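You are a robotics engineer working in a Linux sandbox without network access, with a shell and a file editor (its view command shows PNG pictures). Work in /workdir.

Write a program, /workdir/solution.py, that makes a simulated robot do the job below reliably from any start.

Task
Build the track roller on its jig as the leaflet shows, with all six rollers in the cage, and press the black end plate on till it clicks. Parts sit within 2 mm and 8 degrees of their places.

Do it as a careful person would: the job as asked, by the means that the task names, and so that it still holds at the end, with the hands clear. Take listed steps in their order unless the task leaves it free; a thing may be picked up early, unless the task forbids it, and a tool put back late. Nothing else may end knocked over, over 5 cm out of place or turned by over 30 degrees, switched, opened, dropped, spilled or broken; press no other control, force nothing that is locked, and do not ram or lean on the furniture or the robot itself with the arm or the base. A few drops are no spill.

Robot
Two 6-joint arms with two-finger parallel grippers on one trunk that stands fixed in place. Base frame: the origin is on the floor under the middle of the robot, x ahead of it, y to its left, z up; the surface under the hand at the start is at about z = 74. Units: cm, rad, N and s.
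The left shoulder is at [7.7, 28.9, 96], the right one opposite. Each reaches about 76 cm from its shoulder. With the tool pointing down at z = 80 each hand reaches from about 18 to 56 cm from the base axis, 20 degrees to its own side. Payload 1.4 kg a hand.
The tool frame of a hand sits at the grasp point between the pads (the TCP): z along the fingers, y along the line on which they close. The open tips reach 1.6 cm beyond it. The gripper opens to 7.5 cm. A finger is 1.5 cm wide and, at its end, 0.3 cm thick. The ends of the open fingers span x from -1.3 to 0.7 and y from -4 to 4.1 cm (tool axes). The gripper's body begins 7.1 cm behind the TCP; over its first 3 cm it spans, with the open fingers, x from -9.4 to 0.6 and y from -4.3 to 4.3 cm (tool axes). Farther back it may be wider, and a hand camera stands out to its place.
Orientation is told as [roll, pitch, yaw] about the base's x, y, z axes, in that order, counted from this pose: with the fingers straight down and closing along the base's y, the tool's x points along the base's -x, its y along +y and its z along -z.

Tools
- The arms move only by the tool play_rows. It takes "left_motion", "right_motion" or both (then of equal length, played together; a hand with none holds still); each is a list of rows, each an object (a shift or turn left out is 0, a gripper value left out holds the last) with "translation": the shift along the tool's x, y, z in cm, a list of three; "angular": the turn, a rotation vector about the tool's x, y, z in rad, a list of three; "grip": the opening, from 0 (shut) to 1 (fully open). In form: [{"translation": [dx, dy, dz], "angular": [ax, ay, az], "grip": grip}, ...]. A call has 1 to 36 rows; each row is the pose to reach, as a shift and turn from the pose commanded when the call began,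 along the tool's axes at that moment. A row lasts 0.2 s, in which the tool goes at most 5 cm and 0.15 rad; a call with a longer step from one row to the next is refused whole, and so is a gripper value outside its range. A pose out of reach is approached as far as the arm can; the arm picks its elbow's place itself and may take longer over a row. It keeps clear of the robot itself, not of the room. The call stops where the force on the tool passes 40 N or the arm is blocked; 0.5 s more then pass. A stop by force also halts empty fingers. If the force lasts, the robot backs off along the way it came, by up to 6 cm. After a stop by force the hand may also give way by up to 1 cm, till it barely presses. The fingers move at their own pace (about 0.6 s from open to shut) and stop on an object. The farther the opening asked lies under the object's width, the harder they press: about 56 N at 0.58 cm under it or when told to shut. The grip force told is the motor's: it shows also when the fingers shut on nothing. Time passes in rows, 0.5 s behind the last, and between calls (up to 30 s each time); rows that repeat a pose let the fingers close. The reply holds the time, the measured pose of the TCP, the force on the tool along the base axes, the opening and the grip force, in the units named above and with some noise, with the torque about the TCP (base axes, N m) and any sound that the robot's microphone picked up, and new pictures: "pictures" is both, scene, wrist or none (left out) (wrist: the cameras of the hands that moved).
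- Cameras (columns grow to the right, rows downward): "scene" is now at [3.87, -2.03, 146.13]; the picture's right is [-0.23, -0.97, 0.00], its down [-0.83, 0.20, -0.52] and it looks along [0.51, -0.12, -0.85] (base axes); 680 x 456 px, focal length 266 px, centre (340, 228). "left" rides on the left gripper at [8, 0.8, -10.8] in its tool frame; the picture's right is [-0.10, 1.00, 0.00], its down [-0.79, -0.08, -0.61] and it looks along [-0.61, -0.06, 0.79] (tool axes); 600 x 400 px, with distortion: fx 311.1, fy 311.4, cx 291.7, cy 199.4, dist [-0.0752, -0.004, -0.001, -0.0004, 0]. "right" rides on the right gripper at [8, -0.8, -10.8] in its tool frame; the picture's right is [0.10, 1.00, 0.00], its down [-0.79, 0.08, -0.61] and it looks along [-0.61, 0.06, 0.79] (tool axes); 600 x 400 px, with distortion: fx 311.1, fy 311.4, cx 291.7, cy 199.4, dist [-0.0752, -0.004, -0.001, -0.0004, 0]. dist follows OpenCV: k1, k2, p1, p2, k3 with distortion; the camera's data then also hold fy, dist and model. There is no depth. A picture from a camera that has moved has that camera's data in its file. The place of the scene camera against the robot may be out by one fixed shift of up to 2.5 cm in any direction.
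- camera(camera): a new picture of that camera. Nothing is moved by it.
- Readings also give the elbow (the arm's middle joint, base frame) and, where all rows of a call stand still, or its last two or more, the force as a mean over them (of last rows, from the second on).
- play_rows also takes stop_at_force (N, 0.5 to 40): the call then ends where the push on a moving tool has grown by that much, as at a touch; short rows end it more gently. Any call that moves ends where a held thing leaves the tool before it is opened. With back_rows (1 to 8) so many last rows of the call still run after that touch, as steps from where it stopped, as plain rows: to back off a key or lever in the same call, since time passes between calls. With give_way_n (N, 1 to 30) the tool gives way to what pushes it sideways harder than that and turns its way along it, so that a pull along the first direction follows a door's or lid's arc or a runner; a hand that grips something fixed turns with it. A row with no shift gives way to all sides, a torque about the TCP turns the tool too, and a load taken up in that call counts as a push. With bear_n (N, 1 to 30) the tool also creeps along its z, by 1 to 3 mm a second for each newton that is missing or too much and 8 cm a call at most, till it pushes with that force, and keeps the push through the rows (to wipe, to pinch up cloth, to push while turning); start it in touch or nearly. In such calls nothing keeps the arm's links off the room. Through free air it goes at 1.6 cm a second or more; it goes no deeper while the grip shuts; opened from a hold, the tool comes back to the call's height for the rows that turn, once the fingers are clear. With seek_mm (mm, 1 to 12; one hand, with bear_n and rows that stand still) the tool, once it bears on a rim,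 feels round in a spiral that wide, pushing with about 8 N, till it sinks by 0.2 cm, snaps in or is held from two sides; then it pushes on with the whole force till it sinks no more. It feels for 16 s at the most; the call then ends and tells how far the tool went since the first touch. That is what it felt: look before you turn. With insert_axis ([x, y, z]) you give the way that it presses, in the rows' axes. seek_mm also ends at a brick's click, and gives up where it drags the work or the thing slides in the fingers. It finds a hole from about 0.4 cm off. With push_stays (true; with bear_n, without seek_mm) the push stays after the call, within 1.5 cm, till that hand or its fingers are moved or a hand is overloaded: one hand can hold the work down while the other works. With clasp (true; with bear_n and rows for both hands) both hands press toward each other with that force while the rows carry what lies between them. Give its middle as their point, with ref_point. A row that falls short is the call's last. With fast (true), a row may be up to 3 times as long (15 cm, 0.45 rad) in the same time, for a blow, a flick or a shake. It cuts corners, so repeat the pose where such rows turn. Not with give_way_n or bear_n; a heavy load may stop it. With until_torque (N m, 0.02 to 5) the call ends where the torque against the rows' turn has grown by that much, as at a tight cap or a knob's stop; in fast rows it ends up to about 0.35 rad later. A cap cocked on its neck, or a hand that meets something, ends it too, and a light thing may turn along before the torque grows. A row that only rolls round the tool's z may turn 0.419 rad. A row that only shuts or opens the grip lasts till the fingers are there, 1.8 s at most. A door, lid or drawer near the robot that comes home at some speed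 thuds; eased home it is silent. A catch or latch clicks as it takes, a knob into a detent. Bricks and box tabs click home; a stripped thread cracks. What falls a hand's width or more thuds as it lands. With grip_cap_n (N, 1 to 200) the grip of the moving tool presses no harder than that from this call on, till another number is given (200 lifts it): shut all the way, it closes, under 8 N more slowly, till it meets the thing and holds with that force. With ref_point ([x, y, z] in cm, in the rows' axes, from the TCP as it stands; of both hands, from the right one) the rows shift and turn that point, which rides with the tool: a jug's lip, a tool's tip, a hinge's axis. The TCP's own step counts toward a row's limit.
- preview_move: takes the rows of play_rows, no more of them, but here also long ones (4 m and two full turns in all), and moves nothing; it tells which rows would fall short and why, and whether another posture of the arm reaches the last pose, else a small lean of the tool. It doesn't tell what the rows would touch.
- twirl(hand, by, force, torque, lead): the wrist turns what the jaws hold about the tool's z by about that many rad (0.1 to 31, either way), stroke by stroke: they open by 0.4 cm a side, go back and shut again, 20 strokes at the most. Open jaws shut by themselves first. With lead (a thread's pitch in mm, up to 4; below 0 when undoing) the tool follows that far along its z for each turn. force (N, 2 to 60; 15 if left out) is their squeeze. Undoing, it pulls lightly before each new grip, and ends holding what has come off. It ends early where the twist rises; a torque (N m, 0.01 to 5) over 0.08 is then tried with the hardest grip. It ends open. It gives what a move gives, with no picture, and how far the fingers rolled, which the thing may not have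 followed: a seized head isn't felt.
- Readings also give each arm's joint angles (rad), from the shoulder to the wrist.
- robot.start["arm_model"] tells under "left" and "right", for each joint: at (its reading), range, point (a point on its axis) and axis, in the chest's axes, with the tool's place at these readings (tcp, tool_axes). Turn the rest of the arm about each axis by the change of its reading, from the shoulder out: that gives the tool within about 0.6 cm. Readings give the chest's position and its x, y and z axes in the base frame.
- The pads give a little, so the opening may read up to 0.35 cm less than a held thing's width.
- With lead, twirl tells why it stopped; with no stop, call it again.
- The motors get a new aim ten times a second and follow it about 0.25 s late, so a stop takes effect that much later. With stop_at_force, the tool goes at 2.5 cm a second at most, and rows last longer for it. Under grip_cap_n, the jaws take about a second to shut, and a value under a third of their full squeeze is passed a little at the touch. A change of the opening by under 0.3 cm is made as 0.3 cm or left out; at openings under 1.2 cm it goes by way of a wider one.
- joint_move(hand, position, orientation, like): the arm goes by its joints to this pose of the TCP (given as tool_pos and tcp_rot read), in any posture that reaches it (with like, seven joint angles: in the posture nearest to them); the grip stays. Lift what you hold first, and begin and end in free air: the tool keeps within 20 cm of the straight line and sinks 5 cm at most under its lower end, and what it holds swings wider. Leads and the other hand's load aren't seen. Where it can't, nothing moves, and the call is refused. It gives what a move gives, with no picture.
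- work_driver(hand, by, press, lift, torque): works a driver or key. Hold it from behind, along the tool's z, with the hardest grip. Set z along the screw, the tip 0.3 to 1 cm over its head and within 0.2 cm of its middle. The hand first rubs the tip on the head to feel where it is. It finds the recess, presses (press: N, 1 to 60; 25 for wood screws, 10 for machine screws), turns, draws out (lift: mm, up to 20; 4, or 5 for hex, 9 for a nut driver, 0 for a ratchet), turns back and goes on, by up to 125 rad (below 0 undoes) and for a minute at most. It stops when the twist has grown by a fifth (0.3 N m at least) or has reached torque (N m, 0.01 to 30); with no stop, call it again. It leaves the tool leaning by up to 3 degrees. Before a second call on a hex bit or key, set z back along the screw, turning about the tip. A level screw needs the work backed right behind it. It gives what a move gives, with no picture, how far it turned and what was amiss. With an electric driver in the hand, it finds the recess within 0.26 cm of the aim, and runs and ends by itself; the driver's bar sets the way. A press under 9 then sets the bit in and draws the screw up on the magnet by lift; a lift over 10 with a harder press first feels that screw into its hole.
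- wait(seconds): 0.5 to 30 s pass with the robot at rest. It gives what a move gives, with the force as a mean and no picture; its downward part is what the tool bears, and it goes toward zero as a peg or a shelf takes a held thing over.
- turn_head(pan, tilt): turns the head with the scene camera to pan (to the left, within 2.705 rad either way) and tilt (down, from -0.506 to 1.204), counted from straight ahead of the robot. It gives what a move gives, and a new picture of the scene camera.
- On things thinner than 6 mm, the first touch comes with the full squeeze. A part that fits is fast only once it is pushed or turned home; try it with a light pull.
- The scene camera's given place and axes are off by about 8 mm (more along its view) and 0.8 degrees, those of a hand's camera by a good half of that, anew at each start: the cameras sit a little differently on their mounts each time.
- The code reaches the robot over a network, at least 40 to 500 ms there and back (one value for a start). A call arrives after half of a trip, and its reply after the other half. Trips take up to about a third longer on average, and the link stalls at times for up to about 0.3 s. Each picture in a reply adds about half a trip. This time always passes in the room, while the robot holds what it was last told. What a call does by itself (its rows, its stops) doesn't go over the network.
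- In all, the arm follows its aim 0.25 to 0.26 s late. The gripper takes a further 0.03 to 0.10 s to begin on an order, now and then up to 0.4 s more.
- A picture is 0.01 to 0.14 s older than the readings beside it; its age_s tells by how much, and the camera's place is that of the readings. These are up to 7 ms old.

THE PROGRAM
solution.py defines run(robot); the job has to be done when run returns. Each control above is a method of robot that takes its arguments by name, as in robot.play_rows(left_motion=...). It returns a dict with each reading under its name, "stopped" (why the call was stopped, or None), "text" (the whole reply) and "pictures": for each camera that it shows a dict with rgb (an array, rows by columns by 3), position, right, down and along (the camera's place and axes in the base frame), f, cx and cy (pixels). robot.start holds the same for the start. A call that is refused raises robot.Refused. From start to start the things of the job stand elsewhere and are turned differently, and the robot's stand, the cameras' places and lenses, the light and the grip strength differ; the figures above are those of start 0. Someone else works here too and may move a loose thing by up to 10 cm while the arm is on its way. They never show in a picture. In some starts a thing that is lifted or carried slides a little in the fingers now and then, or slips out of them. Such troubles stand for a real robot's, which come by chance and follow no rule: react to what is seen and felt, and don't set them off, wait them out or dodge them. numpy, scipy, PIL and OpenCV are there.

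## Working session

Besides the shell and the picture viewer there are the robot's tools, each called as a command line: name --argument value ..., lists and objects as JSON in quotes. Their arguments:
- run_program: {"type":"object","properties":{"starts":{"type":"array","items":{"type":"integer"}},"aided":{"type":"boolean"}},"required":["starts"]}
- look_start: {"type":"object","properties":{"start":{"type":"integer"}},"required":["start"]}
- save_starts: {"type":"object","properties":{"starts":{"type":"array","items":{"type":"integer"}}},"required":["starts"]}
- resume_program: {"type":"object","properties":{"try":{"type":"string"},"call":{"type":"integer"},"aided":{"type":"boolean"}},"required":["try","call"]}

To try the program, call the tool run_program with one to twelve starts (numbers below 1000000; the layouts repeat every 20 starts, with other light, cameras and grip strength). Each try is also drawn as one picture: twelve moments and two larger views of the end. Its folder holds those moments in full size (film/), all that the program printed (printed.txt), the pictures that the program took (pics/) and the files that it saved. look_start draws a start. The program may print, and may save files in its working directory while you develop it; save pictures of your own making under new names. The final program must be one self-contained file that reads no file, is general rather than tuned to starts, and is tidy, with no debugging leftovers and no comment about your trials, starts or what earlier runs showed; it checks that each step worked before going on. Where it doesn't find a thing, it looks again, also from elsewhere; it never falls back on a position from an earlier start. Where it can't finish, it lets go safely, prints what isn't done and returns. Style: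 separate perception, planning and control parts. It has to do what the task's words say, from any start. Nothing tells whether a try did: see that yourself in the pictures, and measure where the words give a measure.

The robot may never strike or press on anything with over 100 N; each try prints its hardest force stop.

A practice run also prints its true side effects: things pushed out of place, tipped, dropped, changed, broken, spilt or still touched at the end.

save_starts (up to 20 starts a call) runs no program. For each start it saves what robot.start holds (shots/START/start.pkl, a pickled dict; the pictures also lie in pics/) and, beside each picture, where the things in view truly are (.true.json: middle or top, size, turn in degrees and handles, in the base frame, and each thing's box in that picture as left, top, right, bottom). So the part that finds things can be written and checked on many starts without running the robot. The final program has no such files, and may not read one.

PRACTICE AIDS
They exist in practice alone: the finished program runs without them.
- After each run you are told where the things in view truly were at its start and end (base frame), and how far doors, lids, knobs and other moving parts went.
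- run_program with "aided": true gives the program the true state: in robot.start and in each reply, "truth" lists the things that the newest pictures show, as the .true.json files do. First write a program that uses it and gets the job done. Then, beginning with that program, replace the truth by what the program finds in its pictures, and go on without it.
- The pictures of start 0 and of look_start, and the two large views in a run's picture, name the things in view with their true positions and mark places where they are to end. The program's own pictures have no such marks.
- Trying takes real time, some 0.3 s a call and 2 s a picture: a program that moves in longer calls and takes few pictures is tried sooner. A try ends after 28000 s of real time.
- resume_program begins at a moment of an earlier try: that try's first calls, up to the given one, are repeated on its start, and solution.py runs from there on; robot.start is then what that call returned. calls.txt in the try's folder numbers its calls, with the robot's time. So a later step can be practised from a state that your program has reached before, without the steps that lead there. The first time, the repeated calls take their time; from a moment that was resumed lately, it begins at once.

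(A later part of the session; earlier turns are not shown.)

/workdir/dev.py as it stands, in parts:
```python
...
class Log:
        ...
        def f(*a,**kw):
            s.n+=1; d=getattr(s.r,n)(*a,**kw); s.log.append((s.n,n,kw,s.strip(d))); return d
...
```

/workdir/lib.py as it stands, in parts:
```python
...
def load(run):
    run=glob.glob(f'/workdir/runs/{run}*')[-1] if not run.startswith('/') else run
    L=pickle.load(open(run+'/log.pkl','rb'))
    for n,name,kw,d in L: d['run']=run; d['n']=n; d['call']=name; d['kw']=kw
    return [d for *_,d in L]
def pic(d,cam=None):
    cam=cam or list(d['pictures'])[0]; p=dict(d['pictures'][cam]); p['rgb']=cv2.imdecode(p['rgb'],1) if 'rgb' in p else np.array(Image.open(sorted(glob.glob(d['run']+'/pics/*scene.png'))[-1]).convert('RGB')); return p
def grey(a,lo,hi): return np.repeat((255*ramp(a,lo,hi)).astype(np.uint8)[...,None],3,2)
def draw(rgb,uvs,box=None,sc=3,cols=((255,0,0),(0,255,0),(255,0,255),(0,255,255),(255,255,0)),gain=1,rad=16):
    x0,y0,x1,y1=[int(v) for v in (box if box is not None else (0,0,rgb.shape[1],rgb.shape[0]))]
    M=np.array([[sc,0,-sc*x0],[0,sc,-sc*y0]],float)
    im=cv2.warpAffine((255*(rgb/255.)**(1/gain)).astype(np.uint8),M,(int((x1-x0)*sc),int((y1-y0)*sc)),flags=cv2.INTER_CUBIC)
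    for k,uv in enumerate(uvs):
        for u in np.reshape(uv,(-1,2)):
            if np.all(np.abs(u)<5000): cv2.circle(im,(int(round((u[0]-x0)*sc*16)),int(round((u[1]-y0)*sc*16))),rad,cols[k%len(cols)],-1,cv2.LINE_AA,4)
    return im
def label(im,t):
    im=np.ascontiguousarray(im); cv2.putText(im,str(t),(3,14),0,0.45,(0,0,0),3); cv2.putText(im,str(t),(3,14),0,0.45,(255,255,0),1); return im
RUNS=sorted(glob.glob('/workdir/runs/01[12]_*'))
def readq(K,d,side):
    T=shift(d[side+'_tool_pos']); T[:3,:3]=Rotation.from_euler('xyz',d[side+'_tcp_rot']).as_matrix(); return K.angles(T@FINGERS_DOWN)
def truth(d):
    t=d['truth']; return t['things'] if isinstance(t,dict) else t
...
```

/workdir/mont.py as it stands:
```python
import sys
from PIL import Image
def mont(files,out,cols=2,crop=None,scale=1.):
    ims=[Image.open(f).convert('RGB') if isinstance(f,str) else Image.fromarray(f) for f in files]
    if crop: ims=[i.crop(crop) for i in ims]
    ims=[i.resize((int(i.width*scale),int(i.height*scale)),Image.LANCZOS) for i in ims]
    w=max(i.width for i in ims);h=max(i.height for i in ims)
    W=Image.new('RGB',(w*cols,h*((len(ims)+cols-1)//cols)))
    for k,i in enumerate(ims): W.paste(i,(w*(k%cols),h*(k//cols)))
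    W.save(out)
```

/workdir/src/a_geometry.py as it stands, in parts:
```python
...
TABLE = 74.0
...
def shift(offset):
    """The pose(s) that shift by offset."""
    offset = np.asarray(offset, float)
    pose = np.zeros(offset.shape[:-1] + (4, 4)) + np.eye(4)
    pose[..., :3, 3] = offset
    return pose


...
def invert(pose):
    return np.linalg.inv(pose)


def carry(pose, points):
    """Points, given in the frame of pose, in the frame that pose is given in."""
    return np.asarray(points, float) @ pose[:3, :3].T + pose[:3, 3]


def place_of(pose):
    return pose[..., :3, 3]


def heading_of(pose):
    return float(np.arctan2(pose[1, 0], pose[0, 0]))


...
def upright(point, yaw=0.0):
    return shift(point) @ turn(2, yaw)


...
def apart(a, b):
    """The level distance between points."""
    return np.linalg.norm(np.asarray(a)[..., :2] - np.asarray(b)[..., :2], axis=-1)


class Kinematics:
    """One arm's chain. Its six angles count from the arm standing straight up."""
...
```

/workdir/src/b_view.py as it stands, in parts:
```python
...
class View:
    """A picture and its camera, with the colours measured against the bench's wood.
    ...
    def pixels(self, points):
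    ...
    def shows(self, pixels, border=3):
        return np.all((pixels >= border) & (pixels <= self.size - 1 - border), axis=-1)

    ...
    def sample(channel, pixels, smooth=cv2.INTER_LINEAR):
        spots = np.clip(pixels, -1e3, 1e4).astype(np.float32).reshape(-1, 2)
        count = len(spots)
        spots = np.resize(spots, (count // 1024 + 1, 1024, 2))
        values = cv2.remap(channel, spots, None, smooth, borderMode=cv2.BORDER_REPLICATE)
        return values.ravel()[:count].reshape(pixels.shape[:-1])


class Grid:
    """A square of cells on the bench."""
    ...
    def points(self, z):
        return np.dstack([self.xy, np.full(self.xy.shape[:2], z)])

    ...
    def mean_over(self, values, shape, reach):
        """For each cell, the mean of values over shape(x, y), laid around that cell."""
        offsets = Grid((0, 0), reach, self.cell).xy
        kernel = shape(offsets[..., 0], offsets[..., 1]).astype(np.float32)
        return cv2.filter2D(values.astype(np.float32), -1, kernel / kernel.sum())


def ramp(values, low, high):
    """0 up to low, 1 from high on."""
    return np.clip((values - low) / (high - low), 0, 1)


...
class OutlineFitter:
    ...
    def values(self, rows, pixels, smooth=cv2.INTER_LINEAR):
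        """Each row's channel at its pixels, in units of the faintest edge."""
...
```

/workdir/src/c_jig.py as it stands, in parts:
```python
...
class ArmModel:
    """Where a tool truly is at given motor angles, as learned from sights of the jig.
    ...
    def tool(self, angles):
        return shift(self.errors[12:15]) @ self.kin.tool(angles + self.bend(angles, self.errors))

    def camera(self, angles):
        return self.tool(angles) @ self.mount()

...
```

```bash
cd /workdir && cat dev.py lib.py t2.py t5.py x2.py
```

```text
import pickle, time
np.set_printoptions(precision=3,suppress=True,linewidth=170)
class Log:
    def __init__(s,robot):
        s.r=robot; s.start=robot.start; s.Refused=robot.Refused; s.tag=None; s.n=0; s.log=[(0,'start',{},s.strip(robot.start))]
    def strip(s,d):
        d=dict(d); d['pictures']={c:{k:(cv2.imencode('.png',v,[cv2.IMWRITE_PNG_COMPRESSION,1])[1] if k=='rgb' else v) for k,v in p.items()} for c,p in (d.get('pictures') or {}).items()}; d['tag']=s.tag; return d
    def __getattr__(s,n):
        def f(*a,**kw):
            s.n+=1; d=getattr(s.r,n)(*a,**kw); s.log.append((s.n,n,kw,s.strip(d))); return d
        return f
    def note(s,**kw): s.log[-1][3].update(kw)
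    def save(s): pickle.dump(s.log,open('log.pkl','wb'))
def run(robot):
    r=Log(robot)
    try: main(r)
    finally: r.save()
import glob,pickle,json,sys,time
from PIL import Image
from mont import mont
for f in sorted(glob.glob('/workdir/src/*.py')): exec(compile(open(f).read(),f,'exec'))
np.set_printoptions(precision=3,suppress=True,linewidth=170)
def load(run):
    run=glob.glob(f'/workdir/runs/{run}*')[-1] if not run.startswith('/') else run
    L=pickle.load(open(run+'/log.pkl','rb'))
    for n,name,kw,d in L: d['run']=run; d['n']=n; d['call']=name; d['kw']=kw
    return [d for *_,d in L]
def pic(d,cam=None):
    cam=cam or list(d['pictures'])[0]; p=dict(d['pictures'][cam]); p['rgb']=cv2.imdecode(p['rgb'],1) if 'rgb' in p else np.array(Image.open(sorted(glob.glob(d['run']+'/pics/*scene.png'))[-1]).convert('RGB')); return p
def grey(a,lo,hi): return np.repeat((255*ramp(a,lo,hi)).astype(np.uint8)[...,None],3,2)
def draw(rgb,uvs,box=None,sc=3,cols=((255,0,0),(0,255,0),(255,0,255),(0,255,255),(255,255,0)),gain=1,rad=16):
    x0,y0,x1,y1=[int(v) for v in (box if box is not None else (0,0,rgb.shape[1],rgb.shape[0]))]
    M=np.array([[sc,0,-sc*x0],[0,sc,-sc*y0]],float)
    im=cv2.warpAffine((255*(rgb/255.)**(1/gain)).astype(np.uint8),M,(int((x1-x0)*sc),int((y1-y0)*sc)),flags=cv2.INTER_CUBIC)
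    for k,uv in enumerate(uvs):
        for u in np.reshape(uv,(-1,2)):
            if np.all(np.abs(u)<5000): cv2.circle(im,(int(round((u[0]-x0)*sc*16)),int(round((u[1]-y0)*sc*16))),rad,cols[k%len(cols)],-1,cv2.LINE_AA,4)
    return im
def label(im,t):
    im=np.ascontiguousarray(im); cv2.putText(im,str(t),(3,14),0,0.45,(0,0,0),3); cv2.putText(im,str(t),(3,14),0,0.45,(255,255,0),1); return im
RUNS=sorted(glob.glob('/workdir/runs/01[12]_*'))
def readq(K,d,side):
    T=shift(d[side+'_tool_pos']); T[:3,:3]=Rotation.from_euler('xyz',d[side+'_tcp_rot']).as_matrix(); return K.angles(T@FINGERS_DOWN)
def truth(d):
    t=d['truth']; return t['things'] if isinstance(t,dict) else t
def hovers():
    CAL=pickle.load(open('/workdir/cal.pkl','rb'))
    for run in RUNS:
        L=load(run); b=[t for d in L if 'truth' in d for t in truth(d) if t['name']=='roller block'][0]
        J=upright(np.r_[b['centre'][:2],74],np.radians(b['yaw']+90))@shift([1.5,13.5,0])
        if run.endswith('103'): J=upright([33.8,-1.5,74])
        to=CAL[run]['jig']@invert(J)
        for d in L:
            if isinstance(d['tag'],tuple) and d['pictures']:
                side=list(d['pictures'])[0]; K=Kinematics(L[0],side); A=ArmModel(K,CAL[run][side][0]); A.errors=CAL[run][side][1]; q=readq(K,d,side); p=pic(d)
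                ts=[t for t in truth(d) if t['name']==d['tag'][1] and apart(t['centre'],d['tag'][2])<0.5]
                if not ts: continue
                t=ts[0]; foot=carry(to,np.r_[t['centre'][:2],74.8 if t['foot_top_z'][0]>74.5 else 74])
                yield dict(run=run[-3:],side=side,p=p,view=View(p,A.camera(q)),tool=A.tool(q),name=t['name']+(' lying' if t['tilt']>45 else ''),foot=foot,yaw=np.radians(t['yaw'])+heading_of(to),jig=CAL[run]['jig'],n=d['n'])
from lib import *
ims=[];CAL={};ALL=[]
for run in RUNS:
    L=load(run); d=[d for d in L if d['tag']=='scene'][0]; p=pic(d); v=View(p,stated_pose(p))
    s,J=spot_jig(v,(42,0),32)
    fs=[OutlineFitter(v,jig_outline,JIG_BODY).fit(J@turn(2,a),[1,1,1.2,.01,.01,.1],windows=(2,2,1.5,1.5)) for a in (0,np.pi/2)]
    f=fs[0]; jig=upright(np.r_[place_of(f.pose)[:2],TABLE],heading_of(f.pose))
    b=[t for d in L if 'truth' in d for t in truth(d) if t['name']=='roller block'][0]
    print(run[-3:],'scene',round(s,2),[round(f.support,2) for f in fs],place_of(f.pose),np.degrees([heading_of(f.pose),lean_of(f.pose)]),carry(upright(b['centre'],np.radians(b['yaw']+90)),[1.5,13.5,0]))
    CAL[run]=dict(jig=jig,scene=jig@invert(f.pose)@v.pose)
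    for side in('right','left'):
        D=[d for d in L if d['tag']=='jig' and side in d['pictures']]
        if not D: continue
        K=Kinematics(L[0],side); P=[pic(d) for d in D]; M=invert(K.tool(readq(K,D[0],side)))@stated_pose(P[0])
        M2,ff=find_fingers(P,M); A=ArmModel(K,M2); sup=[]; t=time.time()
        for i,(d,p) in enumerate(zip(D,P)):
            q=readq(K,d,side); v=View(p,A.camera(q)); F=OutlineFitter(v,jig_outline,JIG_BODY,[hand_blocker(A.tool(q),7.5)])
            g=jig
            if i==0: g=spot_jig(v,place_of(jig),14)[1]; g=g@turn(2,np.pi/2*round(wrap(heading_of(jig)-heading_of(g))/(np.pi/2)))
            f=F.fit(g,[2,2,1.5,.06,.06,.08],2.0,(-1,0,1),(8,6,4,3,2,2)); sup.append(f.support)
            if f.support>0.5: r=A.learn(q,jig,f)
            else: ims.append(label(draw(p['rgb'],[F.lay_out(f.pose)[1]],sc=1),(run[-3:],side,i)))
        res=np.array([step_between(jig,A.camera(q)@s) for q,s,w in A.sights])
        print('  ',side,round(ff.support,2),'sup',np.round(np.sort(sup)[[0,1,5]],2),'res',(res.std(0)*[10,10,10,57,57,57]).round(2),'off',(A.errors[:6]*1000).round(),'sag',(A.errors[7:12]*1000).round(1),A.errors[12:15].round(1),round(time.time()-t,1))
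        CAL[run][side]=(M2,A.errors,A.sights)
pickle.dump(CAL,open('cal.pkl','wb'))
if ims: mont(ims[:9],'a.png',3)
print(len(ims))
from lib import *
H=pickle.load(open('H.pkl','rb'))
KN={'flanged inner race':RACE,'brass cage':CAGE,'steel tyre':TYRE,'black end plate':END_PLATE,'bearing roller':ROLLER}
for name,kind in KN.items():
    out=[];res={}
    for h in H:
        if h['name']!=name: continue
        v=h['view']; F=OutlineFitter(v,kind.outline,kind.core,[hand_blocker(h['tool'],7.5)])
        g=upright(h['foot'],h['yaw']+np.pi/6)
        f=F.fit(g,[1,1,.3 if kind is not ROLLER else .05,.005,.005,.1 if kind is CAGE else 1e-4],1.5,windows=(3,2,2,2))
        out.append(np.r_[f.support,f.seen,10*(place_of(f.pose)-h['foot']),np.degrees(step_between(g,f.pose)[5])])
        rows,px,n,_=F.lay_out(f.pose); off,cl=F.find_edges(rows,px,n,2); eye=carry(invert(f.pose),v.eye)
        for r,o,c in zip(rows,off,cl):
            res.setdefault((round(np.hypot(*r[:2]),2),r[2].round(2),int(r[9]),'near' if (eye-r[:3])@r[6:9]>0 else 'far'),[]).append((o,c))
    out=np.array(out); print(name,len(out)); print(' support',np.sort(out[:,0]).round(2)[:14]); print(' mean',out.mean(0).round(2),'std',out.std(0).round(2),'max',np.abs(out).max(0).round(1))
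    if kind is not CAGE:
        for k,a in sorted(res.items()):
            a=np.array(a); g=a[a[:,1]>0.8,0]; print('    ',[str(x) for x in k],'clear %.2f off %.2f mad %.2f'%(a[:,1].mean(),np.median(g),np.median(np.abs(g-np.median(g)))))
def mount_of(A):
    p=A.robot.start['pictures'][A.side]; C=shift(p['position']); C[:3,:3]=Rotation.from_matrix(np.c_[p['right'],p['down'],p['along']]).as_matrix()
    return invert(A.kin.tool(A.angles))@C
def goto(A,q,pic=False,lift=0.1):
    rows=np.array(A.rows_between(A.goal,q,2.5)); t=np.linspace(0,1,len(rows)+1)[1:]
    if len(rows)>5: rows[:,1]-=lift*np.sin(np.pi*t)*min(1,len(rows)/15)
    return A.follow(list(rows),picture=pic)
def main(r):
    rng=np.random.default_rng(1)
    arms=[Arm(r,s) for s in('right','left')]
    for A in arms:
        A.M=mount_of(A); A.s=1 if A.side=='left' else -1
        A.park=np.array([A.s*0.95,-0.15,1.55,1.6,0,0]); goto(A,A.park,lift=0.05)
    r.tag='scene'; d=r.turn_head(pan=0,tilt=1.1)
    things=d['truth']['things'] if isinstance(d['truth'],dict) else d['truth']
    t0=r.start['truth']['things'] if isinstance(r.start['truth'],dict) else r.start['truth']
    things=list({tuple(t['centre']):t for t in list(things)+list(t0)}.values())
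    p=d['pictures']['scene']; s,J=spot_jig(View(p,stated_pose(p)),(42,0),32); yaw=heading_of(J); J=place_of(J)+0.8*Z
    parts=[t for t in things if t['name'] in('bearing roller','black end plate','brass cage','flanged inner race','steel tyre')]
    for A in arms:
        K=A.kin; az=np.arctan2(*(J-K.base)[1::-1]); n=0; views=[]
        for it in range(5000):
            T=hand_pose([0,0,0],az+rng.uniform(-1.6,1.6),rng.uniform(-0.5,0.55))
            ray=unit(np.array([rng.uniform(-.35,.35),rng.uniform(-.38,-.28),1]))*rng.uniform(18,32)
            T=shift(J-carry(T@A.M,ray))@T; q=K.angles(T); p=carry(invert(upright(J,yaw)),place_of(T))
            if K.slack(q)>0.06 and T[2,3]>83 and (T@A.M)[2,3]>87 and p[0]<9: views.append(q)
            if len(views)==10: break
        views.sort(key=lambda q:q[5])
        r.tag='jig'
        for q in views: goto(A,q,True)
        for t in sorted(parts,key=lambda t:t['centre'][1]*-A.s):
            c=np.array(t['centre']); other=[B for B in arms if B is not A][0]
            if apart(c,K.base)>apart(c,other.kin.base)+4: continue
            az=np.arctan2(*(c-K.base)[1::-1])
            for it in range(200):
                q=K.angles(hand_pose([c[0],c[1],81.5],az+rng.uniform(-1,1)*(0.9 if it<100 else 0.2),rng.uniform(-0.2,0.15+it*0.003)))
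                if K.slack(q)>0.05: break
            else: continue
            r.tag=('part',t['name'],t['centre']); goto(A,q,True,0.15)
        r.tag='move'; goto(A,A.park,lift=0.2)
    r.tag='scene2'; r.turn_head(pan=0.15,tilt=1.0)
```

View /workdir/start0/pics/000_scene.png

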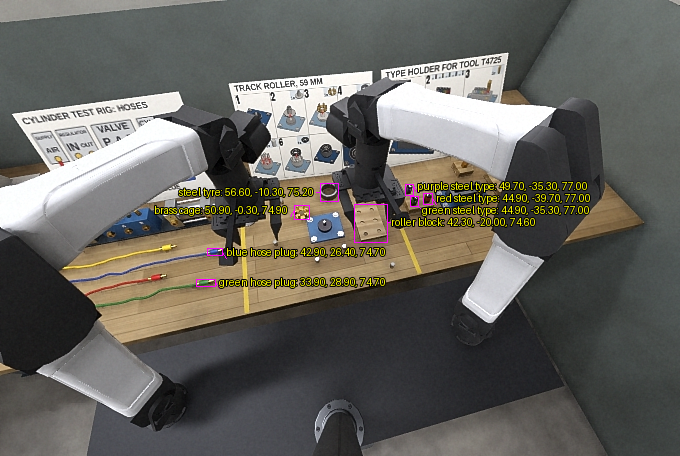

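```bash
cd /workdir && cat x3.py lay.py mont.py; ls runs runs/012_start102 old; cat shots/3/pics/000_scene.true.json | head -c 2500; nproc
```

```text
import re
def prev(A,Ts):
    s=A.kin.tool(A.command); rows=[step_between(s,T) for T in Ts]
    d=A.robot.preview_move(**{A.side+'_motion':[{"translation": s[:3].tolist(), "angular": s[3:].tolist()} for s in rows]})
    m=re.search(r'\(row (\d+): (.*?); short by ([\d.]+) cm',d['text'])
    return (int(m[1])-1,m[2][-12:],float(m[3])) if m else (len(Ts)-1,'none',0)
def main(r):
    R,L=[Arm(r,s) for s in('right','left')]
    L.follow(L.rows_between(L.goal,np.array([0.95,-0.15,1.55,1.6,0,0]),2.5))
    R.follow(R.rows_between(R.goal,R.kin.angles(hand_pose([26,0,96],1.3,0)),2.5))
    for t in (0,0.5,0.7,0.9,1.1,1.3,1.57):
        zs=np.arange(102,80,-1.); k,w,s=prev(R,[hand_pose([7,12,z],1.57,t) for z in zs]); print('top tilt',t,zs[k]+s,w)
    for g in (1,0.35):
        R.grip=g; R.follow([R.goal]*5)
        o=[]
        for z in (70,72,74,76,77,78,79,80,81,82,83,84,85,86):
            xs=np.arange(32,12,-1.); k,w,s=prev(R,[hand_pose([x,5,z],1.57,0) for x in xs]); o.append((z,float(xs[k]+s),w[-4:]))
        print('side',g,o)
    o=[]
    for z in (68,70,71,72,73,74,75,76,78,82,85):
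        xs=np.arange(32,12,-1.); k,w,s=prev(R,[hand_pose([x,-5,z],0,0) for x in xs]); o.append((z,float(xs[k]+s),w[-4:]))
    print('front',o)
import json,glob,pickle
for s in range(20):
    th={}
    for c in ('scene','right','left'):
        for t in json.load(open(f'shots/{s}/pics/000_{c}.true.json'))['things']:
            th[(t['name'],tuple(t['centre']))]=t
    d=pickle.load(open(f'shots/{s}/start.pkl','rb'))
    print('==',s,d['left_tool_pos'],d['right_tool_pos'],d['head pan, tilt'],d['chest position'])
    for k in sorted(th):
        t=th[k]
        if 'hose' in k[0] or 'type' in k[0]: continue
        print('  ',t['name'],t['centre'],t['size'],t['yaw'],t['tilt'],t['foot_top_z'], {a:b for a,b in t.items() if a not in('name','centre','size','yaw','tilt','foot_top_z','box')} or '')
import sys
from PIL import Image
def mont(files,out,cols=2,crop=None,scale=1.):
    ims=[Image.open(f).convert('RGB') if isinstance(f,str) else Image.fromarray(f) for f in files]
    if crop: ims=[i.crop(crop) for i in ims]
    ims=[i.resize((int(i.width*scale),int(i.height*scale)),Image.LANCZOS) for i in ims]
    w=max(i.width for i in ims);h=max(i.height for i in ims)
    W=Image.new('RGB',(w*cols,h*((len(ims)+cols-1)//cols)))
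    for k,i in enumerate(ims): W.paste(i,(w*(k%cols),h*(k//cols)))
    W.save(out)
old:
F.pkl
F2.pkl
an1.py
an2.py
an3.py
an4.py
an5.py
an6.py
an7.py
an8.py
e1.py
e2.py
e3.py
e4.py
e5.py
m0.png
m1.png

runs:
002_start1
003_start2
004_start2
005_start2
006_start2
006_start22
007_start2
008_start2
009_start2
010_start100
010_start117
011_start100
011_start103
011_start114
011_start117
012_start102
012_start105
012_start107
012_start108
012_start110
012_start113
012_start118
012_start119
013_start3
014_start3

runs/012_start102:
calls.txt
film
film.png
log.pkl
pics
printed.txt
solution.py
{"time_s": 0.0, "things": [{"name": "flanged inner race", "centre": [33.6, 6.6, 75.8], "size": [5.2, 5.2, 3.7], "yaw": -96.0, "tilt": 0, "foot_top_z": [74.0, 77.7], "box": [293, 212, 313, 231]}, {"name": "brass cage", "centre": [18.5, 1.7, 74.9], "size": [4.5, 4.5, 1.8], "yaw": 23.0, "tilt": 0, "foot_top_z": [74.0, 75.8], "box": [313, 268, 331, 275]}, {"name": "steel tyre", "centre": [38.4, 19.1, 75.2], "size": [5.9, 5.9, 2.4], "yaw": 153.0, "tilt": 0, "foot_top_z": [74.0, 76.3], "box": [243, 193, 267, 216]}, {"name": "bearing roller", "centre": [44.1, 11.5, 75.0], "size": [1.2, 1.2, 2.0], "yaw": -61.0, "tilt": 0, "foot_top_z": [74.0, 76.0], "box": [282, 182, 288, 189]}, {"name": "bearing roller", "centre": [28.4, -12.7, 74.6], "size": [1.2, 1.2, 2.0], "yaw": 80.0, "tilt": 90, "foot_top_z": [73.9, 75.3], "box": [375, 234, 380, 242]}, {"name": "bearing roller", "centre": [26.7, 1.7, 75.0], "size": [1.2, 1.2, 2.0], "yaw": 40.0, "tilt": 0, "foot_top_z": [74.0, 76.0]}, {"name": "bearing roller", "centre": [29.2, 18.7, 75.0], "size": [1.2, 1.2, 2.0], "yaw": -102.0, "tilt": 0, "foot_top_z": [74.0, 76.0], "box": [250, 233, 257, 240]}, {"name": "bearing roller", "centre": [25.8, -16.9, 75.0], "size":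 [1.2, 1.2, 2.0], "yaw": -141.0, "tilt": 0, "foot_top_z": [74.0, 76.0], "box": [392, 243, 398, 250]}, {"name": "bearing roller", "centre": [37.5, 12.4, 75.0], "size": [1.2, 1.2, 2.0], "yaw": -9.0, "tilt": 0, "foot_top_z": [74.0, 76.0], "box": [278, 204, 284, 211]}, {"name": "black end plate", "centre": [23.1, 10.8, 74.4], "size": [5.2, 5.2, 0.8], "yaw": 65.0, "tilt": 0, "foot_top_z": [74.0, 74.8], "box": [274, 250, 295, 271]}, {"name": "blue hose plug", "centre": [32.9, 31.4, 74.7], "size": [1.5, 1.5, 4.6], "yaw": -180.0, "tilt": 90, "foot_top_z": [73.9, 75.6], "box": [196, 222, 215, 228]}, {"name": "roller block", "centre": [36.7, -12.9, 74.6], "size": [8.0, 11.6, 1.2], "yaw": -79.0, "tilt": 0, "foot_top_z": [74.0, 75.2], "box": [356, 187, 397, 232]}, {"name": "green hose plug", "centre": [23.9, 33.9, 74.7], "size": [1.5, 1.5, 4.6], "yaw": -180.0, "tilt": 90, "foot_top_z": [73.9, 75.6], "box": [179, 256, 200, 262]}, {"name": "yellow hose plug", "centre": [37.4, 44.9, 74.7], "size": [1.5, 1.5, 4.6], "yaw": -180.0, "tilt": 90, "foot_top_z": [73.9, 75.6], "box": [146, 207, 165, 213]}, {"name": "red hose plug", "centre": [28.4, 46.9, 74.7], "size": [1.5, 1.5, 4.6], "yaw": -180.0, "tilt": 90, "foot_top_z": [73.9, 75.6], "box": [129, 239, 150, 246]}, {"name": "green steel t2
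```

```bash
cd /workdir && cat > t7.py <<'EOF'
from lib import *
CAL=pickle.load(open('cal.pkl','rb'))
ims=[]
for run in RUNS[:4]:
    L=load(run); d=[d for d in L if d['tag']=='scene'][0]; p=pic(d)
    ims.append(label(draw(p['rgb'],[],box=(170,90,510,270),sc=2.6),run[-3:]))
mont(ims,'a.png',2)
EOF
python t7.py
```

```text
(no output)
```

View /workdir/a.png

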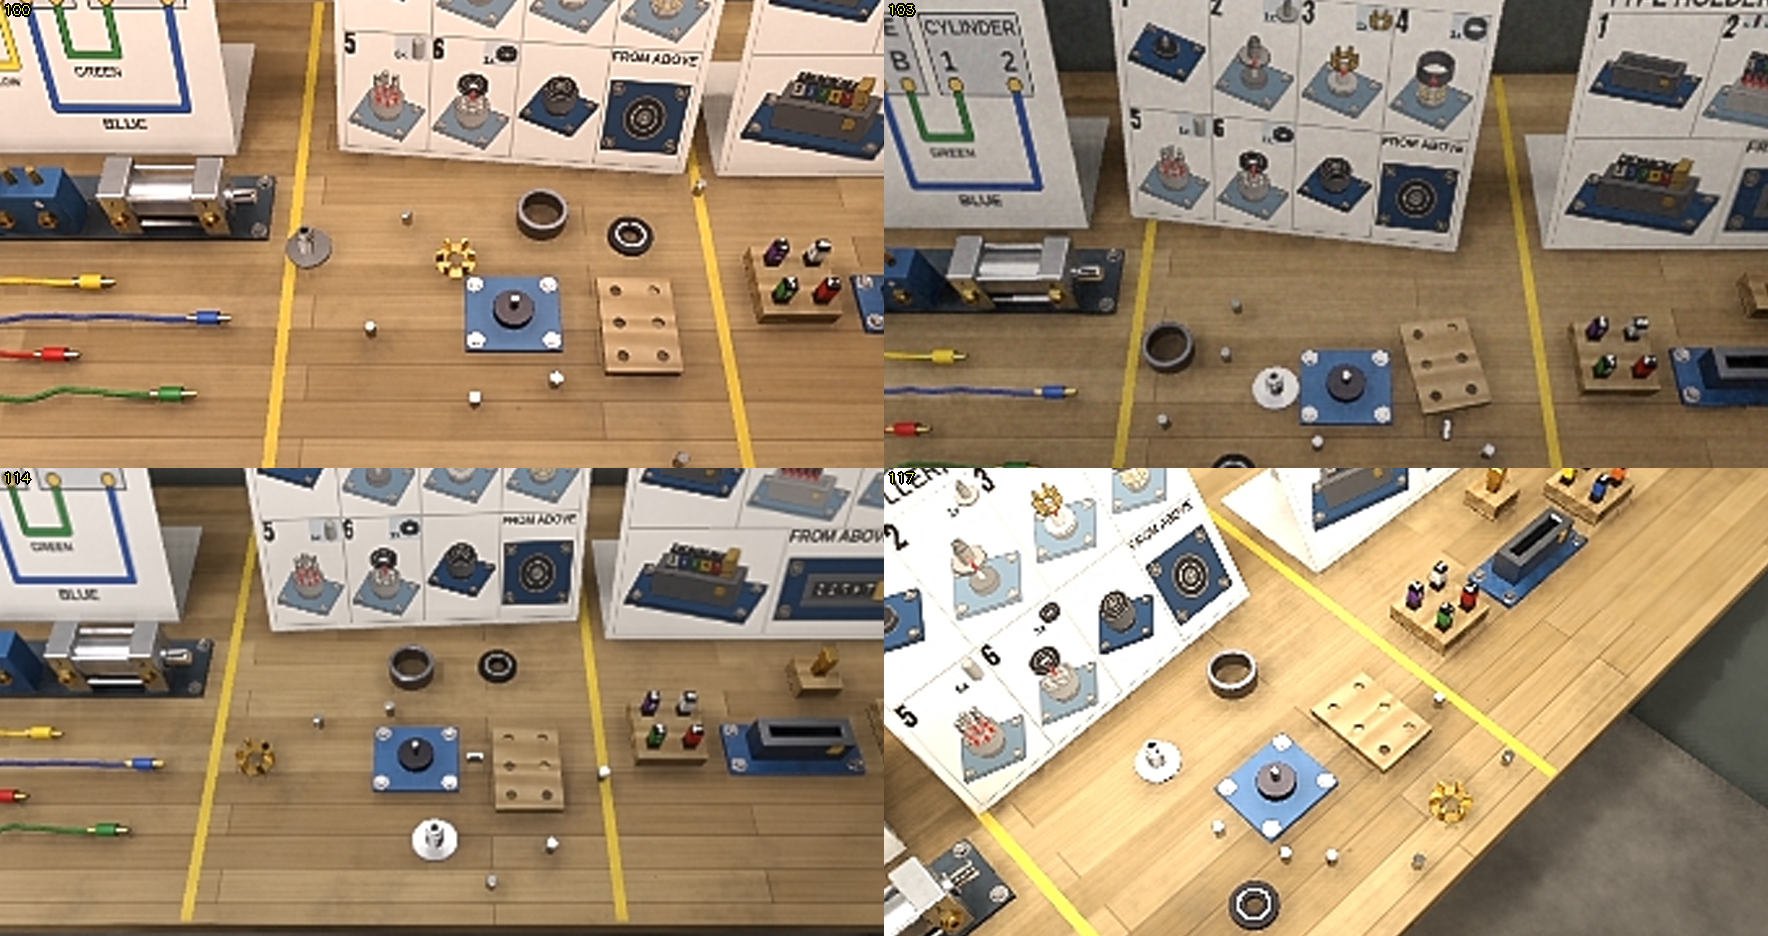

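```bash
cd /workdir && cat > t8.py <<'EOF'
from lib import *
CAL=pickle.load(open('cal.pkl','rb'))
S=[]
for run in RUNS:
    L=load(run); b=[t for d in L if 'truth' in d for t in truth(d) if t['name']=='roller block'][0]
    J=upright(np.r_[b['centre'][:2],74],np.radians(b['yaw']+90))@shift([1.5,13.5,0])
    if run.endswith('103'): J=upright([33.8,-1.5,74])
    to=CAL[run]['jig']@invert(J)
    d=[d for d in L if d['tag']=='scene'][0]; p=pic(d)
    lay=int(run[-3:])%20
    th={}
    for c in ('scene','right','left'):
        for t in json.load(open(f'shots/{lay}/pics/000_{c}.true.json'))['things']: th[(t['name'],tuple(t['centre']))]=t
    for dd in L:
        if 'truth' in dd and dd['tag'] in(None,'scene','jig'):
            for t in truth(dd):
                if not any(apart(t['centre'],u['centre'])<0.5 for u in th.values()): th[(t['name'],tuple(t['centre']))]=t
    things=[dict(name=t['name'],tilt=t['tilt'],at=carry(to,t['centre']),yaw=np.radians(t['yaw'])+heading_of(to),z=t['foot_top_z']) for t in th.values()]
    W=[]
    for dd in L:
        if dd['tag']=='jig' and dd['pictures']:
            side=list(dd['pictures'])[0]; K=Kinematics(L[0],side); A=ArmModel(K,CAL[run][side][0]); A.errors=CAL[run][side][1]; q=readq(K,dd,side)
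            W.append((pic(dd),A.camera(q),A.tool(q)))
    S.append(dict(run=run[-3:],p=p,pose=CAL[run]['scene'],jig=CAL[run]['jig'],things=things,wrist=W))
pickle.dump(S,open('S.pkl','wb'))
ims=[]
for s in S:
    print(s['run'],sum(t['name']=='bearing roller' for t in s['things']),end='; ')
for s in [S[i] for i in (1,6,8,11)]:
    v=View(s['p'],s['pose']); g=Grid(place_of(s['jig'])-[0,3,0],26,0.12); px=v.pixels(g.points(76))[::-1,::-1]
    ims+=[label(np.dstack([v.sample(s['p']['rgb'][...,c].astype(np.float32),px,cv2.INTER_CUBIC) for c in range(3)]).clip(0,255).astype(np.uint8),s['run']),grey(v.sample(v.hue,px),-0.6,1.4)]
mont(ims,'a.png',4)
EOF
python t8.py
```

```text
100 6; 103 6; 114 6; 117 6; 102 6; 105 6; 107 6; 108 6; 110 6; 113 6; 118 7; 119 6; 
```

View /workdir/a.png

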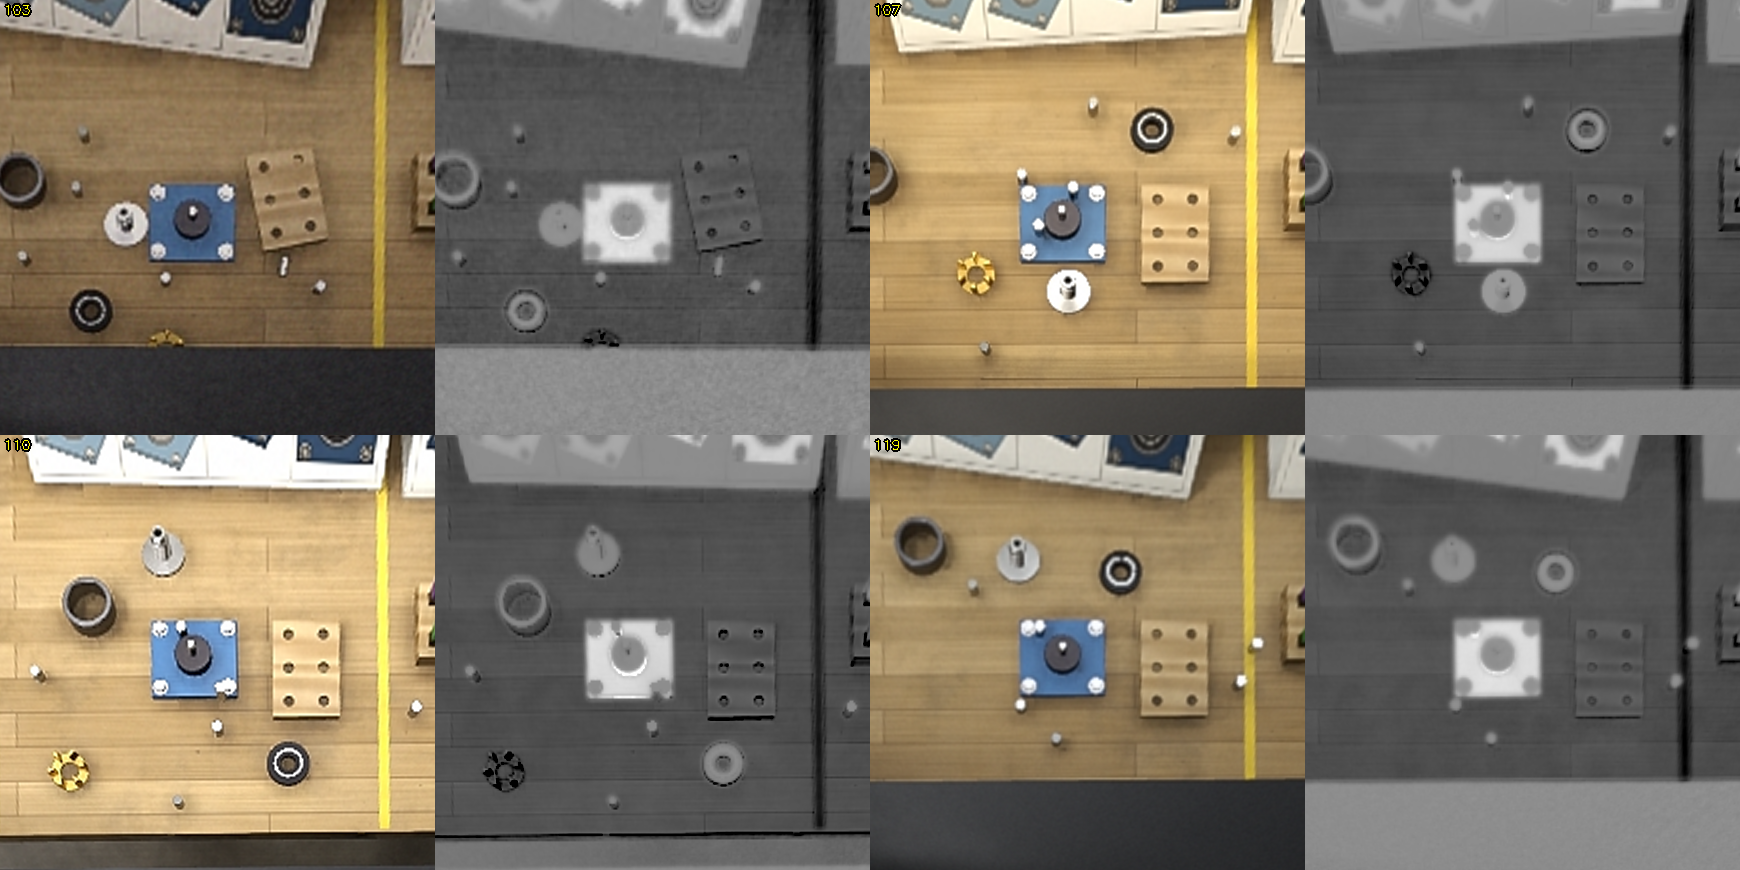

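```bash
cd /workdir && cat > t9.py <<'EOF'
from lib import *
S=pickle.load(open('S.pkl','rb'))
ims=[]
for s in [S[i] for i in (6,8,11)]:
    print(s['run'],[(carry(invert(s['jig']),t['at']).round(1),t['z']) for t in s['things'] if t['name']=='bearing roller' and apart(t['at'],place_of(s['jig']))<9])
    W=sorted(s['wrist'],key=lambda w:apart(place_of(w[1]),place_of(s['jig']))/(w[1][2,3]-74))
    for p,C,T in (W[0],W[10]):
        v=View(p,C); c=v.pixels(place_of(s['jig'])+[0,0,1.5]); k=311/np.linalg.norm(v.eye-place_of(s['jig']))*8
        ims.append(label(draw(p['rgb'],[],box=(*(c-k),*(c+k)),sc=215/k),s['run']))
    for z in (2.8,2.0):
        g=Grid(place_of(s['jig']),8.6,0.04); acc=[]
        for p,C,T in W[:20:2]:
            v=View(p,C); px=v.pixels(g.points(74+z))[::-1,::-1]; h=v.sample(v.hue,px)
            acc.append(np.where(v.shows(px),ramp(h,.2,.4)*ramp(-h,-1,-.8),np.nan))
        ims.append(grey(np.nanmean(acc,0),0,1))
mont(ims,'a.png',4)
EOF
python t9.py 2>&1 | grep -v -i warn
```

```text
107 [(array([-1.2,  2.8,  1.8]), [74.8, 76.8]), (array([ 3.2, -1.3,  1.8]), [74.8, 76.8]), (array([5.3, 4.8, 1. ]), [74.0, 76.0])]
110 [(array([-4.5, -3.3,  1.8]), [74.8, 76.8]), (array([2.7, 1.3, 1.8]), [74.8, 76.8])]
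119 [(array([2.8, 2.7, 1.8]), [74.8, 76.8]), (array([-6.1,  5.1,  1. ]), [74.0, 76.0])]
```

View /workdir/a.png

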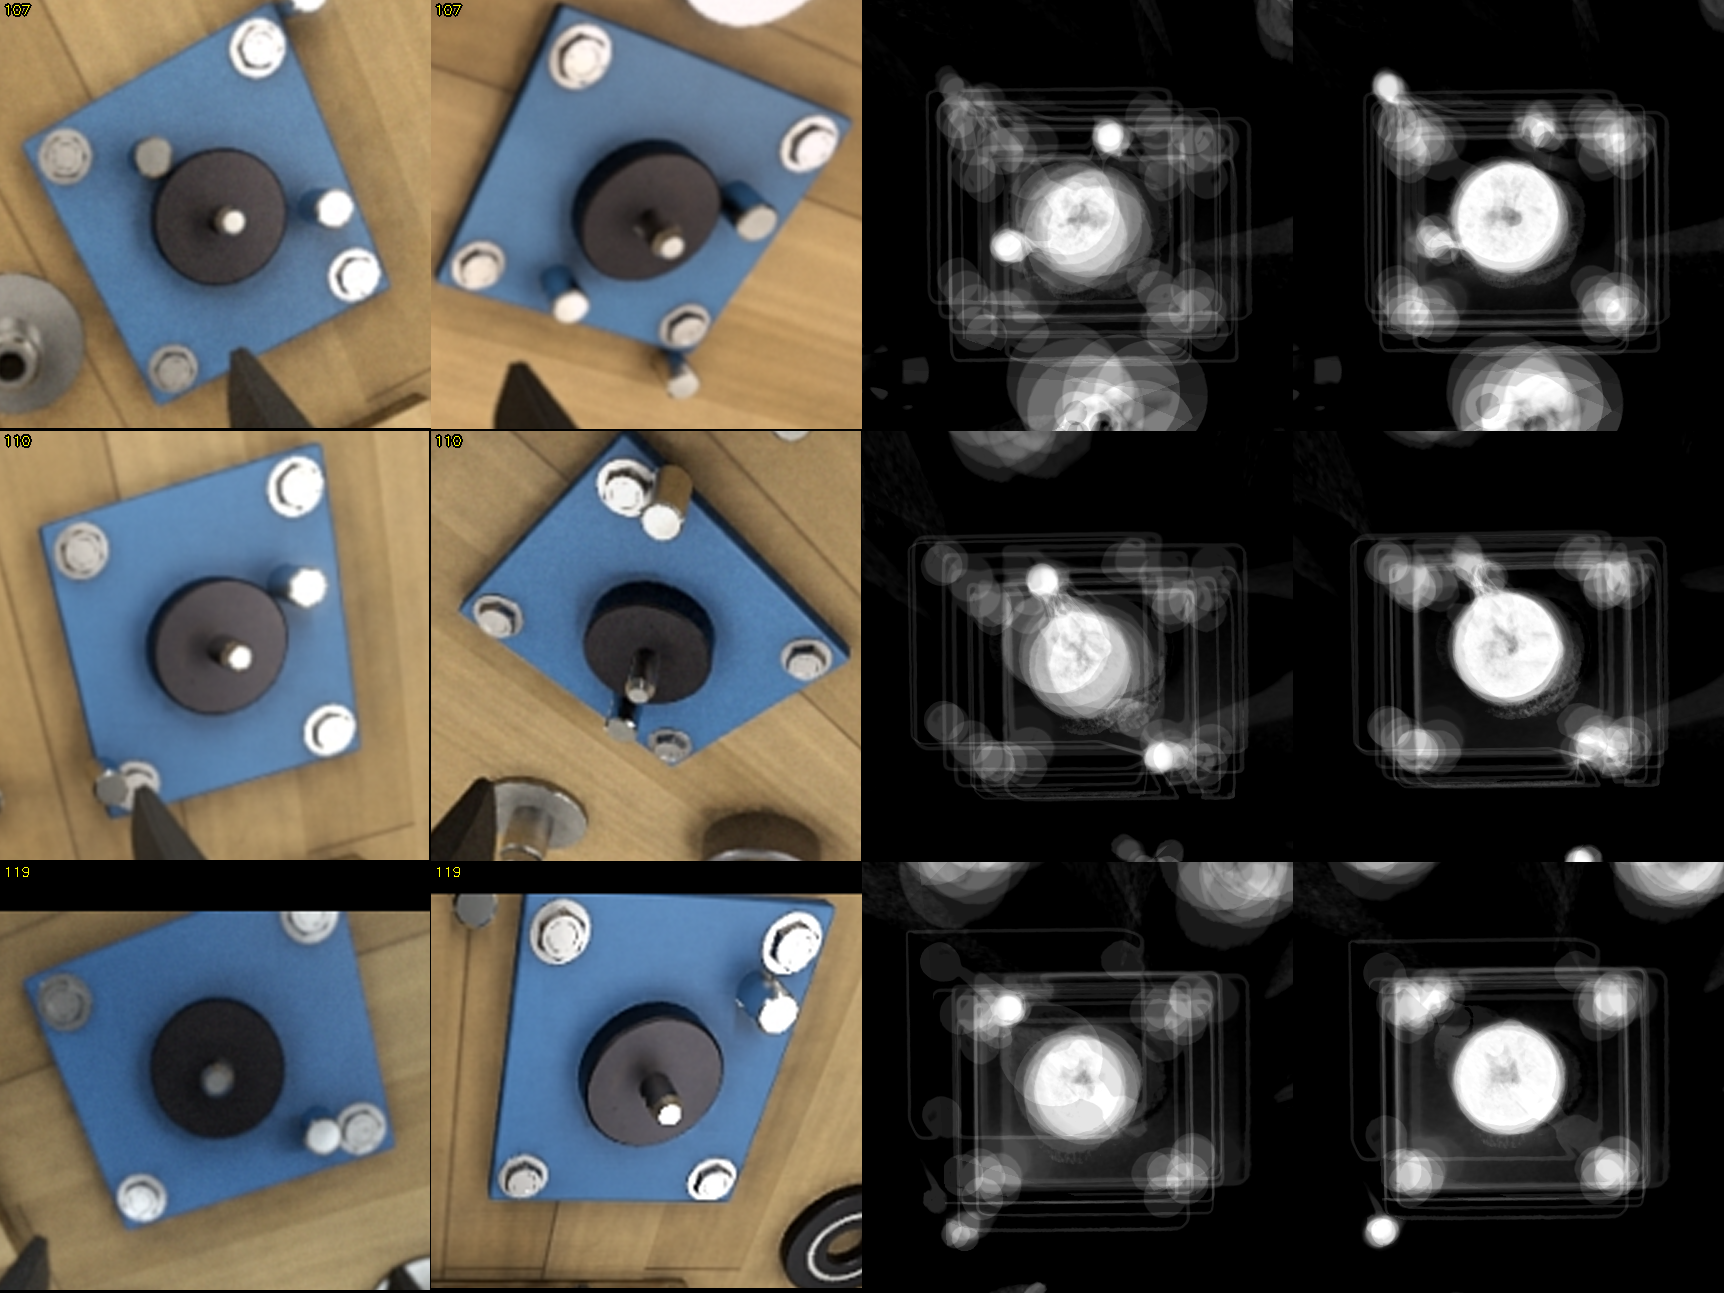

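```bash
cd /workdir && cat > t10.py <<'EOF'
from lib import *
S=pickle.load(open('S.pkl','rb'))
def steel(v): return ramp(v.hue,0.15,0.35)*ramp(-v.hue,-1.0,-0.85)
def brass(v): return ramp(-v.hue,0.1,0.3)
def light(v): return np.minimum(v.light,1.2)
class Layers:
    def __init__(s,views,grid): s.views,s.grid,s.c=views,grid,{}
    def ring(s,f,z,a,b):
        if (f,z) not in s.c:
            tot=cnt=0
            for v in s.views:
                px=v.pixels(s.grid.points(TABLE+z)); w=v.shows(px); tot=tot+w*v.sample(f(v),px); cnt=cnt+w
            s.c[f,z]=tot/np.maximum(cnt,1)
        return s.grid.mean_over(s.c[f,z],lambda x,y:(np.hypot(x,y)>=a)&(np.hypot(x,y)<=b),b)
def scores(L):
    R=L.ring
    marked=ramp(R(light,.8,1.45,1.75)-R(light,.8,2.0,2.4),0.03,0.2)
    alone=ramp(-R(steel,.8,3.4,4.2),-0.7,-0.15)
    return {'flanged inner race':R(steel,.5,0,2.3)*R(steel,.5,2.0,2.4)*alone*(1-marked),
     'black end plate':R(steel,.8,1.3,2.3)*marked*alone*ramp(-R(light,.8,2.0,2.4),-0.9,-0.6),
     'steel tyre':R(steel,2.35,2.45,2.85)**2*ramp(-R(steel,2.35,0,2),-0.9,-0.5)*ramp(-R(steel,2.35,3.4,4.2),-0.7,-0.25),
     'brass cage':ramp(R(brass,.8,1.2,2.2)-R(brass,.8,3,4),0.1,0.5)*ramp(-R(steel,.8,0,4.2),-0.5,-0.2),
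     'bearing roller':R(steel,2.0,0,0.45)*ramp(-R(steel,2.0,1.3,2.0),-0.45,-0.1)}
def peaks(g,sc,thr=0.1):
    m=(sc==ndimage.maximum_filter(sc,int(2/g.cell)))&(sc>thr); out=[]
    for s,xy in sorted(zip(sc[m],g.xy[m]),key=lambda a:-a[0]):
        if all(apart(xy,b)>1.5 for _,b in out): out.append((s,xy))
    return out
if __name__=='__main__':
  for s in S:
    v=View(s['p'],s['pose']); g=Grid((42,0),42,0.2); sc=scores(Layers([v],g)); J=place_of(s['jig']); loc=carry(invert(s['jig']),g.points(74))
    ok=(np.abs(loc[...,1])<30)&(np.hypot(loc[...,0],loc[...,1])>3)&(g.xy[...,0]>16); o=[]
    for name,m in sc.items():
        T=[t for t in s['things'] if t['name']==name]; P=peaks(g,m*ok)
        tr=[max([p[0] for p in P if apart(p[1],t['at'])<1.3],default=0) for t in T if t['z'][0]<74.5]
        fa=[p for p in P if all(apart(p[1],t['at'])>1.3 for t in T)]
        if 'roller' in name: fa=[p for p in fa if np.abs(carry(invert(s['jig']),np.r_[p[1],74])[:2]).max()>6 and all(apart(p[1],t['at'])>3.3 for t in s['things'] if t['name'] in sc and 'roller' not in t['name'])]
        o.append('%s %s|%s'%(name.split()[-1],' '.join('%.2f'%x for x in sorted(tr)[:3]),' '.join('%.2f'%p[0]+('(%d,%d)'%tuple(carry(invert(s['jig']),np.r_[p[1],74])[:2]) if p[0]>.3 else '') for p in fa[:2 if 'roller' in name else 1])))
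    print(s['run'],'  '.join(o))
  H=pickle.load(open('H.pkl','rb')); res={}
  for h in H:
    g=Grid(h['foot'],6,0.2); sc=scores(Layers([h['view']],g)); near=apart(g.xy,h['foot'])<1.3
    res.setdefault(h['name'],[]).append([m[near].max() for m in sc.values()])
  for k,a in res.items(): print(k,len(a),'min',np.min(a,0).round(2),'max',np.max(a,0).round(2), np.sort(np.array(a).max(1))[:8].round(2))
EOF
python t10.py 2>&1 | grep -v -i warn
```

```text
100 race 0.82|0.52(12,29)  plate 0.71|0.32(13,-3)  tyre 0.82|0.51(26,-17)  cage 0.83|0.76(0,-28)  roller 0.67 0.69 0.84|0.94(7,-29) 0.44(1,-29)
103 race 0.99|0.54(28,-10)  plate 0.79|0.69(27,-9)  tyre 0.86|0.37(1,-2)  cage 0.00|0.73(29,-22)  roller 0.85 0.88 0.88|0.98(6,-29) 0.47(2,-29)
114 race 1.00|0.62(30,-16)  plate 0.64|0.42(13,0)  tyre 0.83|0.33(0,-2)  cage 1.00|0.60(0,-28)  roller 0.80 0.86 0.88|0.94(7,-29) 0.42(2,-29)
117 race 0.94|0.57(12,29)  plate 0.95|0.33(14,-6)  tyre 0.78|0.40(0,3)  cage 1.00|1.00(31,-23)  roller 0.36 0.42 0.88|0.65(2,-9) 0.62(0,-9)
102 race 0.93|0.53(27,-10)  plate 0.87|0.72(27,-11)  tyre 0.80|0.40(25,-10)  cage 1.00|0.56(-13,-21)  roller 0.86 0.89 0.91|0.99(7,-29) 0.84(50,-1)
105 race 0.99|0.67(30,-11)  plate 0.81|0.40(28,-10)  tyre 0.89|0.32(-3,-2)  cage 1.00|0.66(0,-28)  roller 0.83 0.83 0.84|0.95(7,-29) 0.56(3,-29)
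107 race 0.97|0.56(12,29)  plate 0.88|0.55(30,-17)  tyre 0.78|0.43(1,-2)  cage 1.00|0.71(33,25)  roller 0.87 0.90 0.90|0.95(7,-29) 0.46(1,-29)
108 race 0.93|0.51(12,29)  plate 0.91|0.50(33,-13)  tyre 0.80|0.37(1,2)  cage 0.95|0.73(0,-28)  roller 0.73 0.80 0.81|0.87(6,-29) 0.51(1,-29)
110 race 0.94|0.59(28,-17)  plate 0.98|0.62(28,-17)  tyre 0.76|0.36(1,-2)  cage 0.86|0.63(33,25)  roller 0.84 0.92 0.97|0.98(6,-29) 0.67(3,-29)
113 race 0.61|0.81(27,-15)  plate 0.70|0.87(27,-15)  tyre 0.74|0.32(-2,2)  cage 1.00|0.60(3,23)  roller 0.83 0.89 0.90|0.95(6,-29) 0.70(1,-29)
118 race 0.99|0.59(30,-18)  plate 0.82|0.52(31,-19)  tyre 0.87|0.38(1,2)  cage 0.86|0.75(0,-28)  roller 0.00 0.92 0.96|0.91(7,-29) 0.40(1,-29)
119 race 0.99|0.74(28,-11)  plate 0.90|0.86(27,-11)  tyre 0.86|0.34(1,2)  cage 1.00|0.66(21,25)  roller 0.78 0.92 0.98|1.00(7,-29) 0.53(1,-29)
bearing roller 67 min [0.   0.   0.   0.   0.38] max [0.19 0.07 0.2  0.53 1.  ] [0.38 0.41 0.42 0.42 0.46 0.47 0.5  0.5 ]
black end plate 13 min [0.41 0.78 0.08 0.   0.41] max [0.77 1.   0.16 0.02 0.55] [0.78 0.88 0.89 0.91 0.93 0.95 0.95 0.96]
steel tyre 11 min [0.06 0.   0.76 0.   0.  ] max [0.08 0.28 1.   0.37 0.08] [0.76 0.77 0.79 0.8  0.82 0.82 0.83 0.92]
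brass cage 13 min [ 0.   -0.    0.    0.98  0.  ] max [0.02 0.13 0.03 1.   1.  ] [0.98 1.   1.   1.   1.   1.   1.   1.  ]
flanged inner race 12 min [0.52 0.   0.11 0.   0.04] max [0.97 0.65 0.16 0.05 0.39] [0.52 0.85 0.86 0.87 0.87 0.89 0.89 0.9 ]
bearing roller lying 5 min [0.01 0.   0.   0.   0.86] max [0.06 0.1  0.03 0.   0.9 ] [0.86 0.87 0.88 0.89 0.9 ]
```

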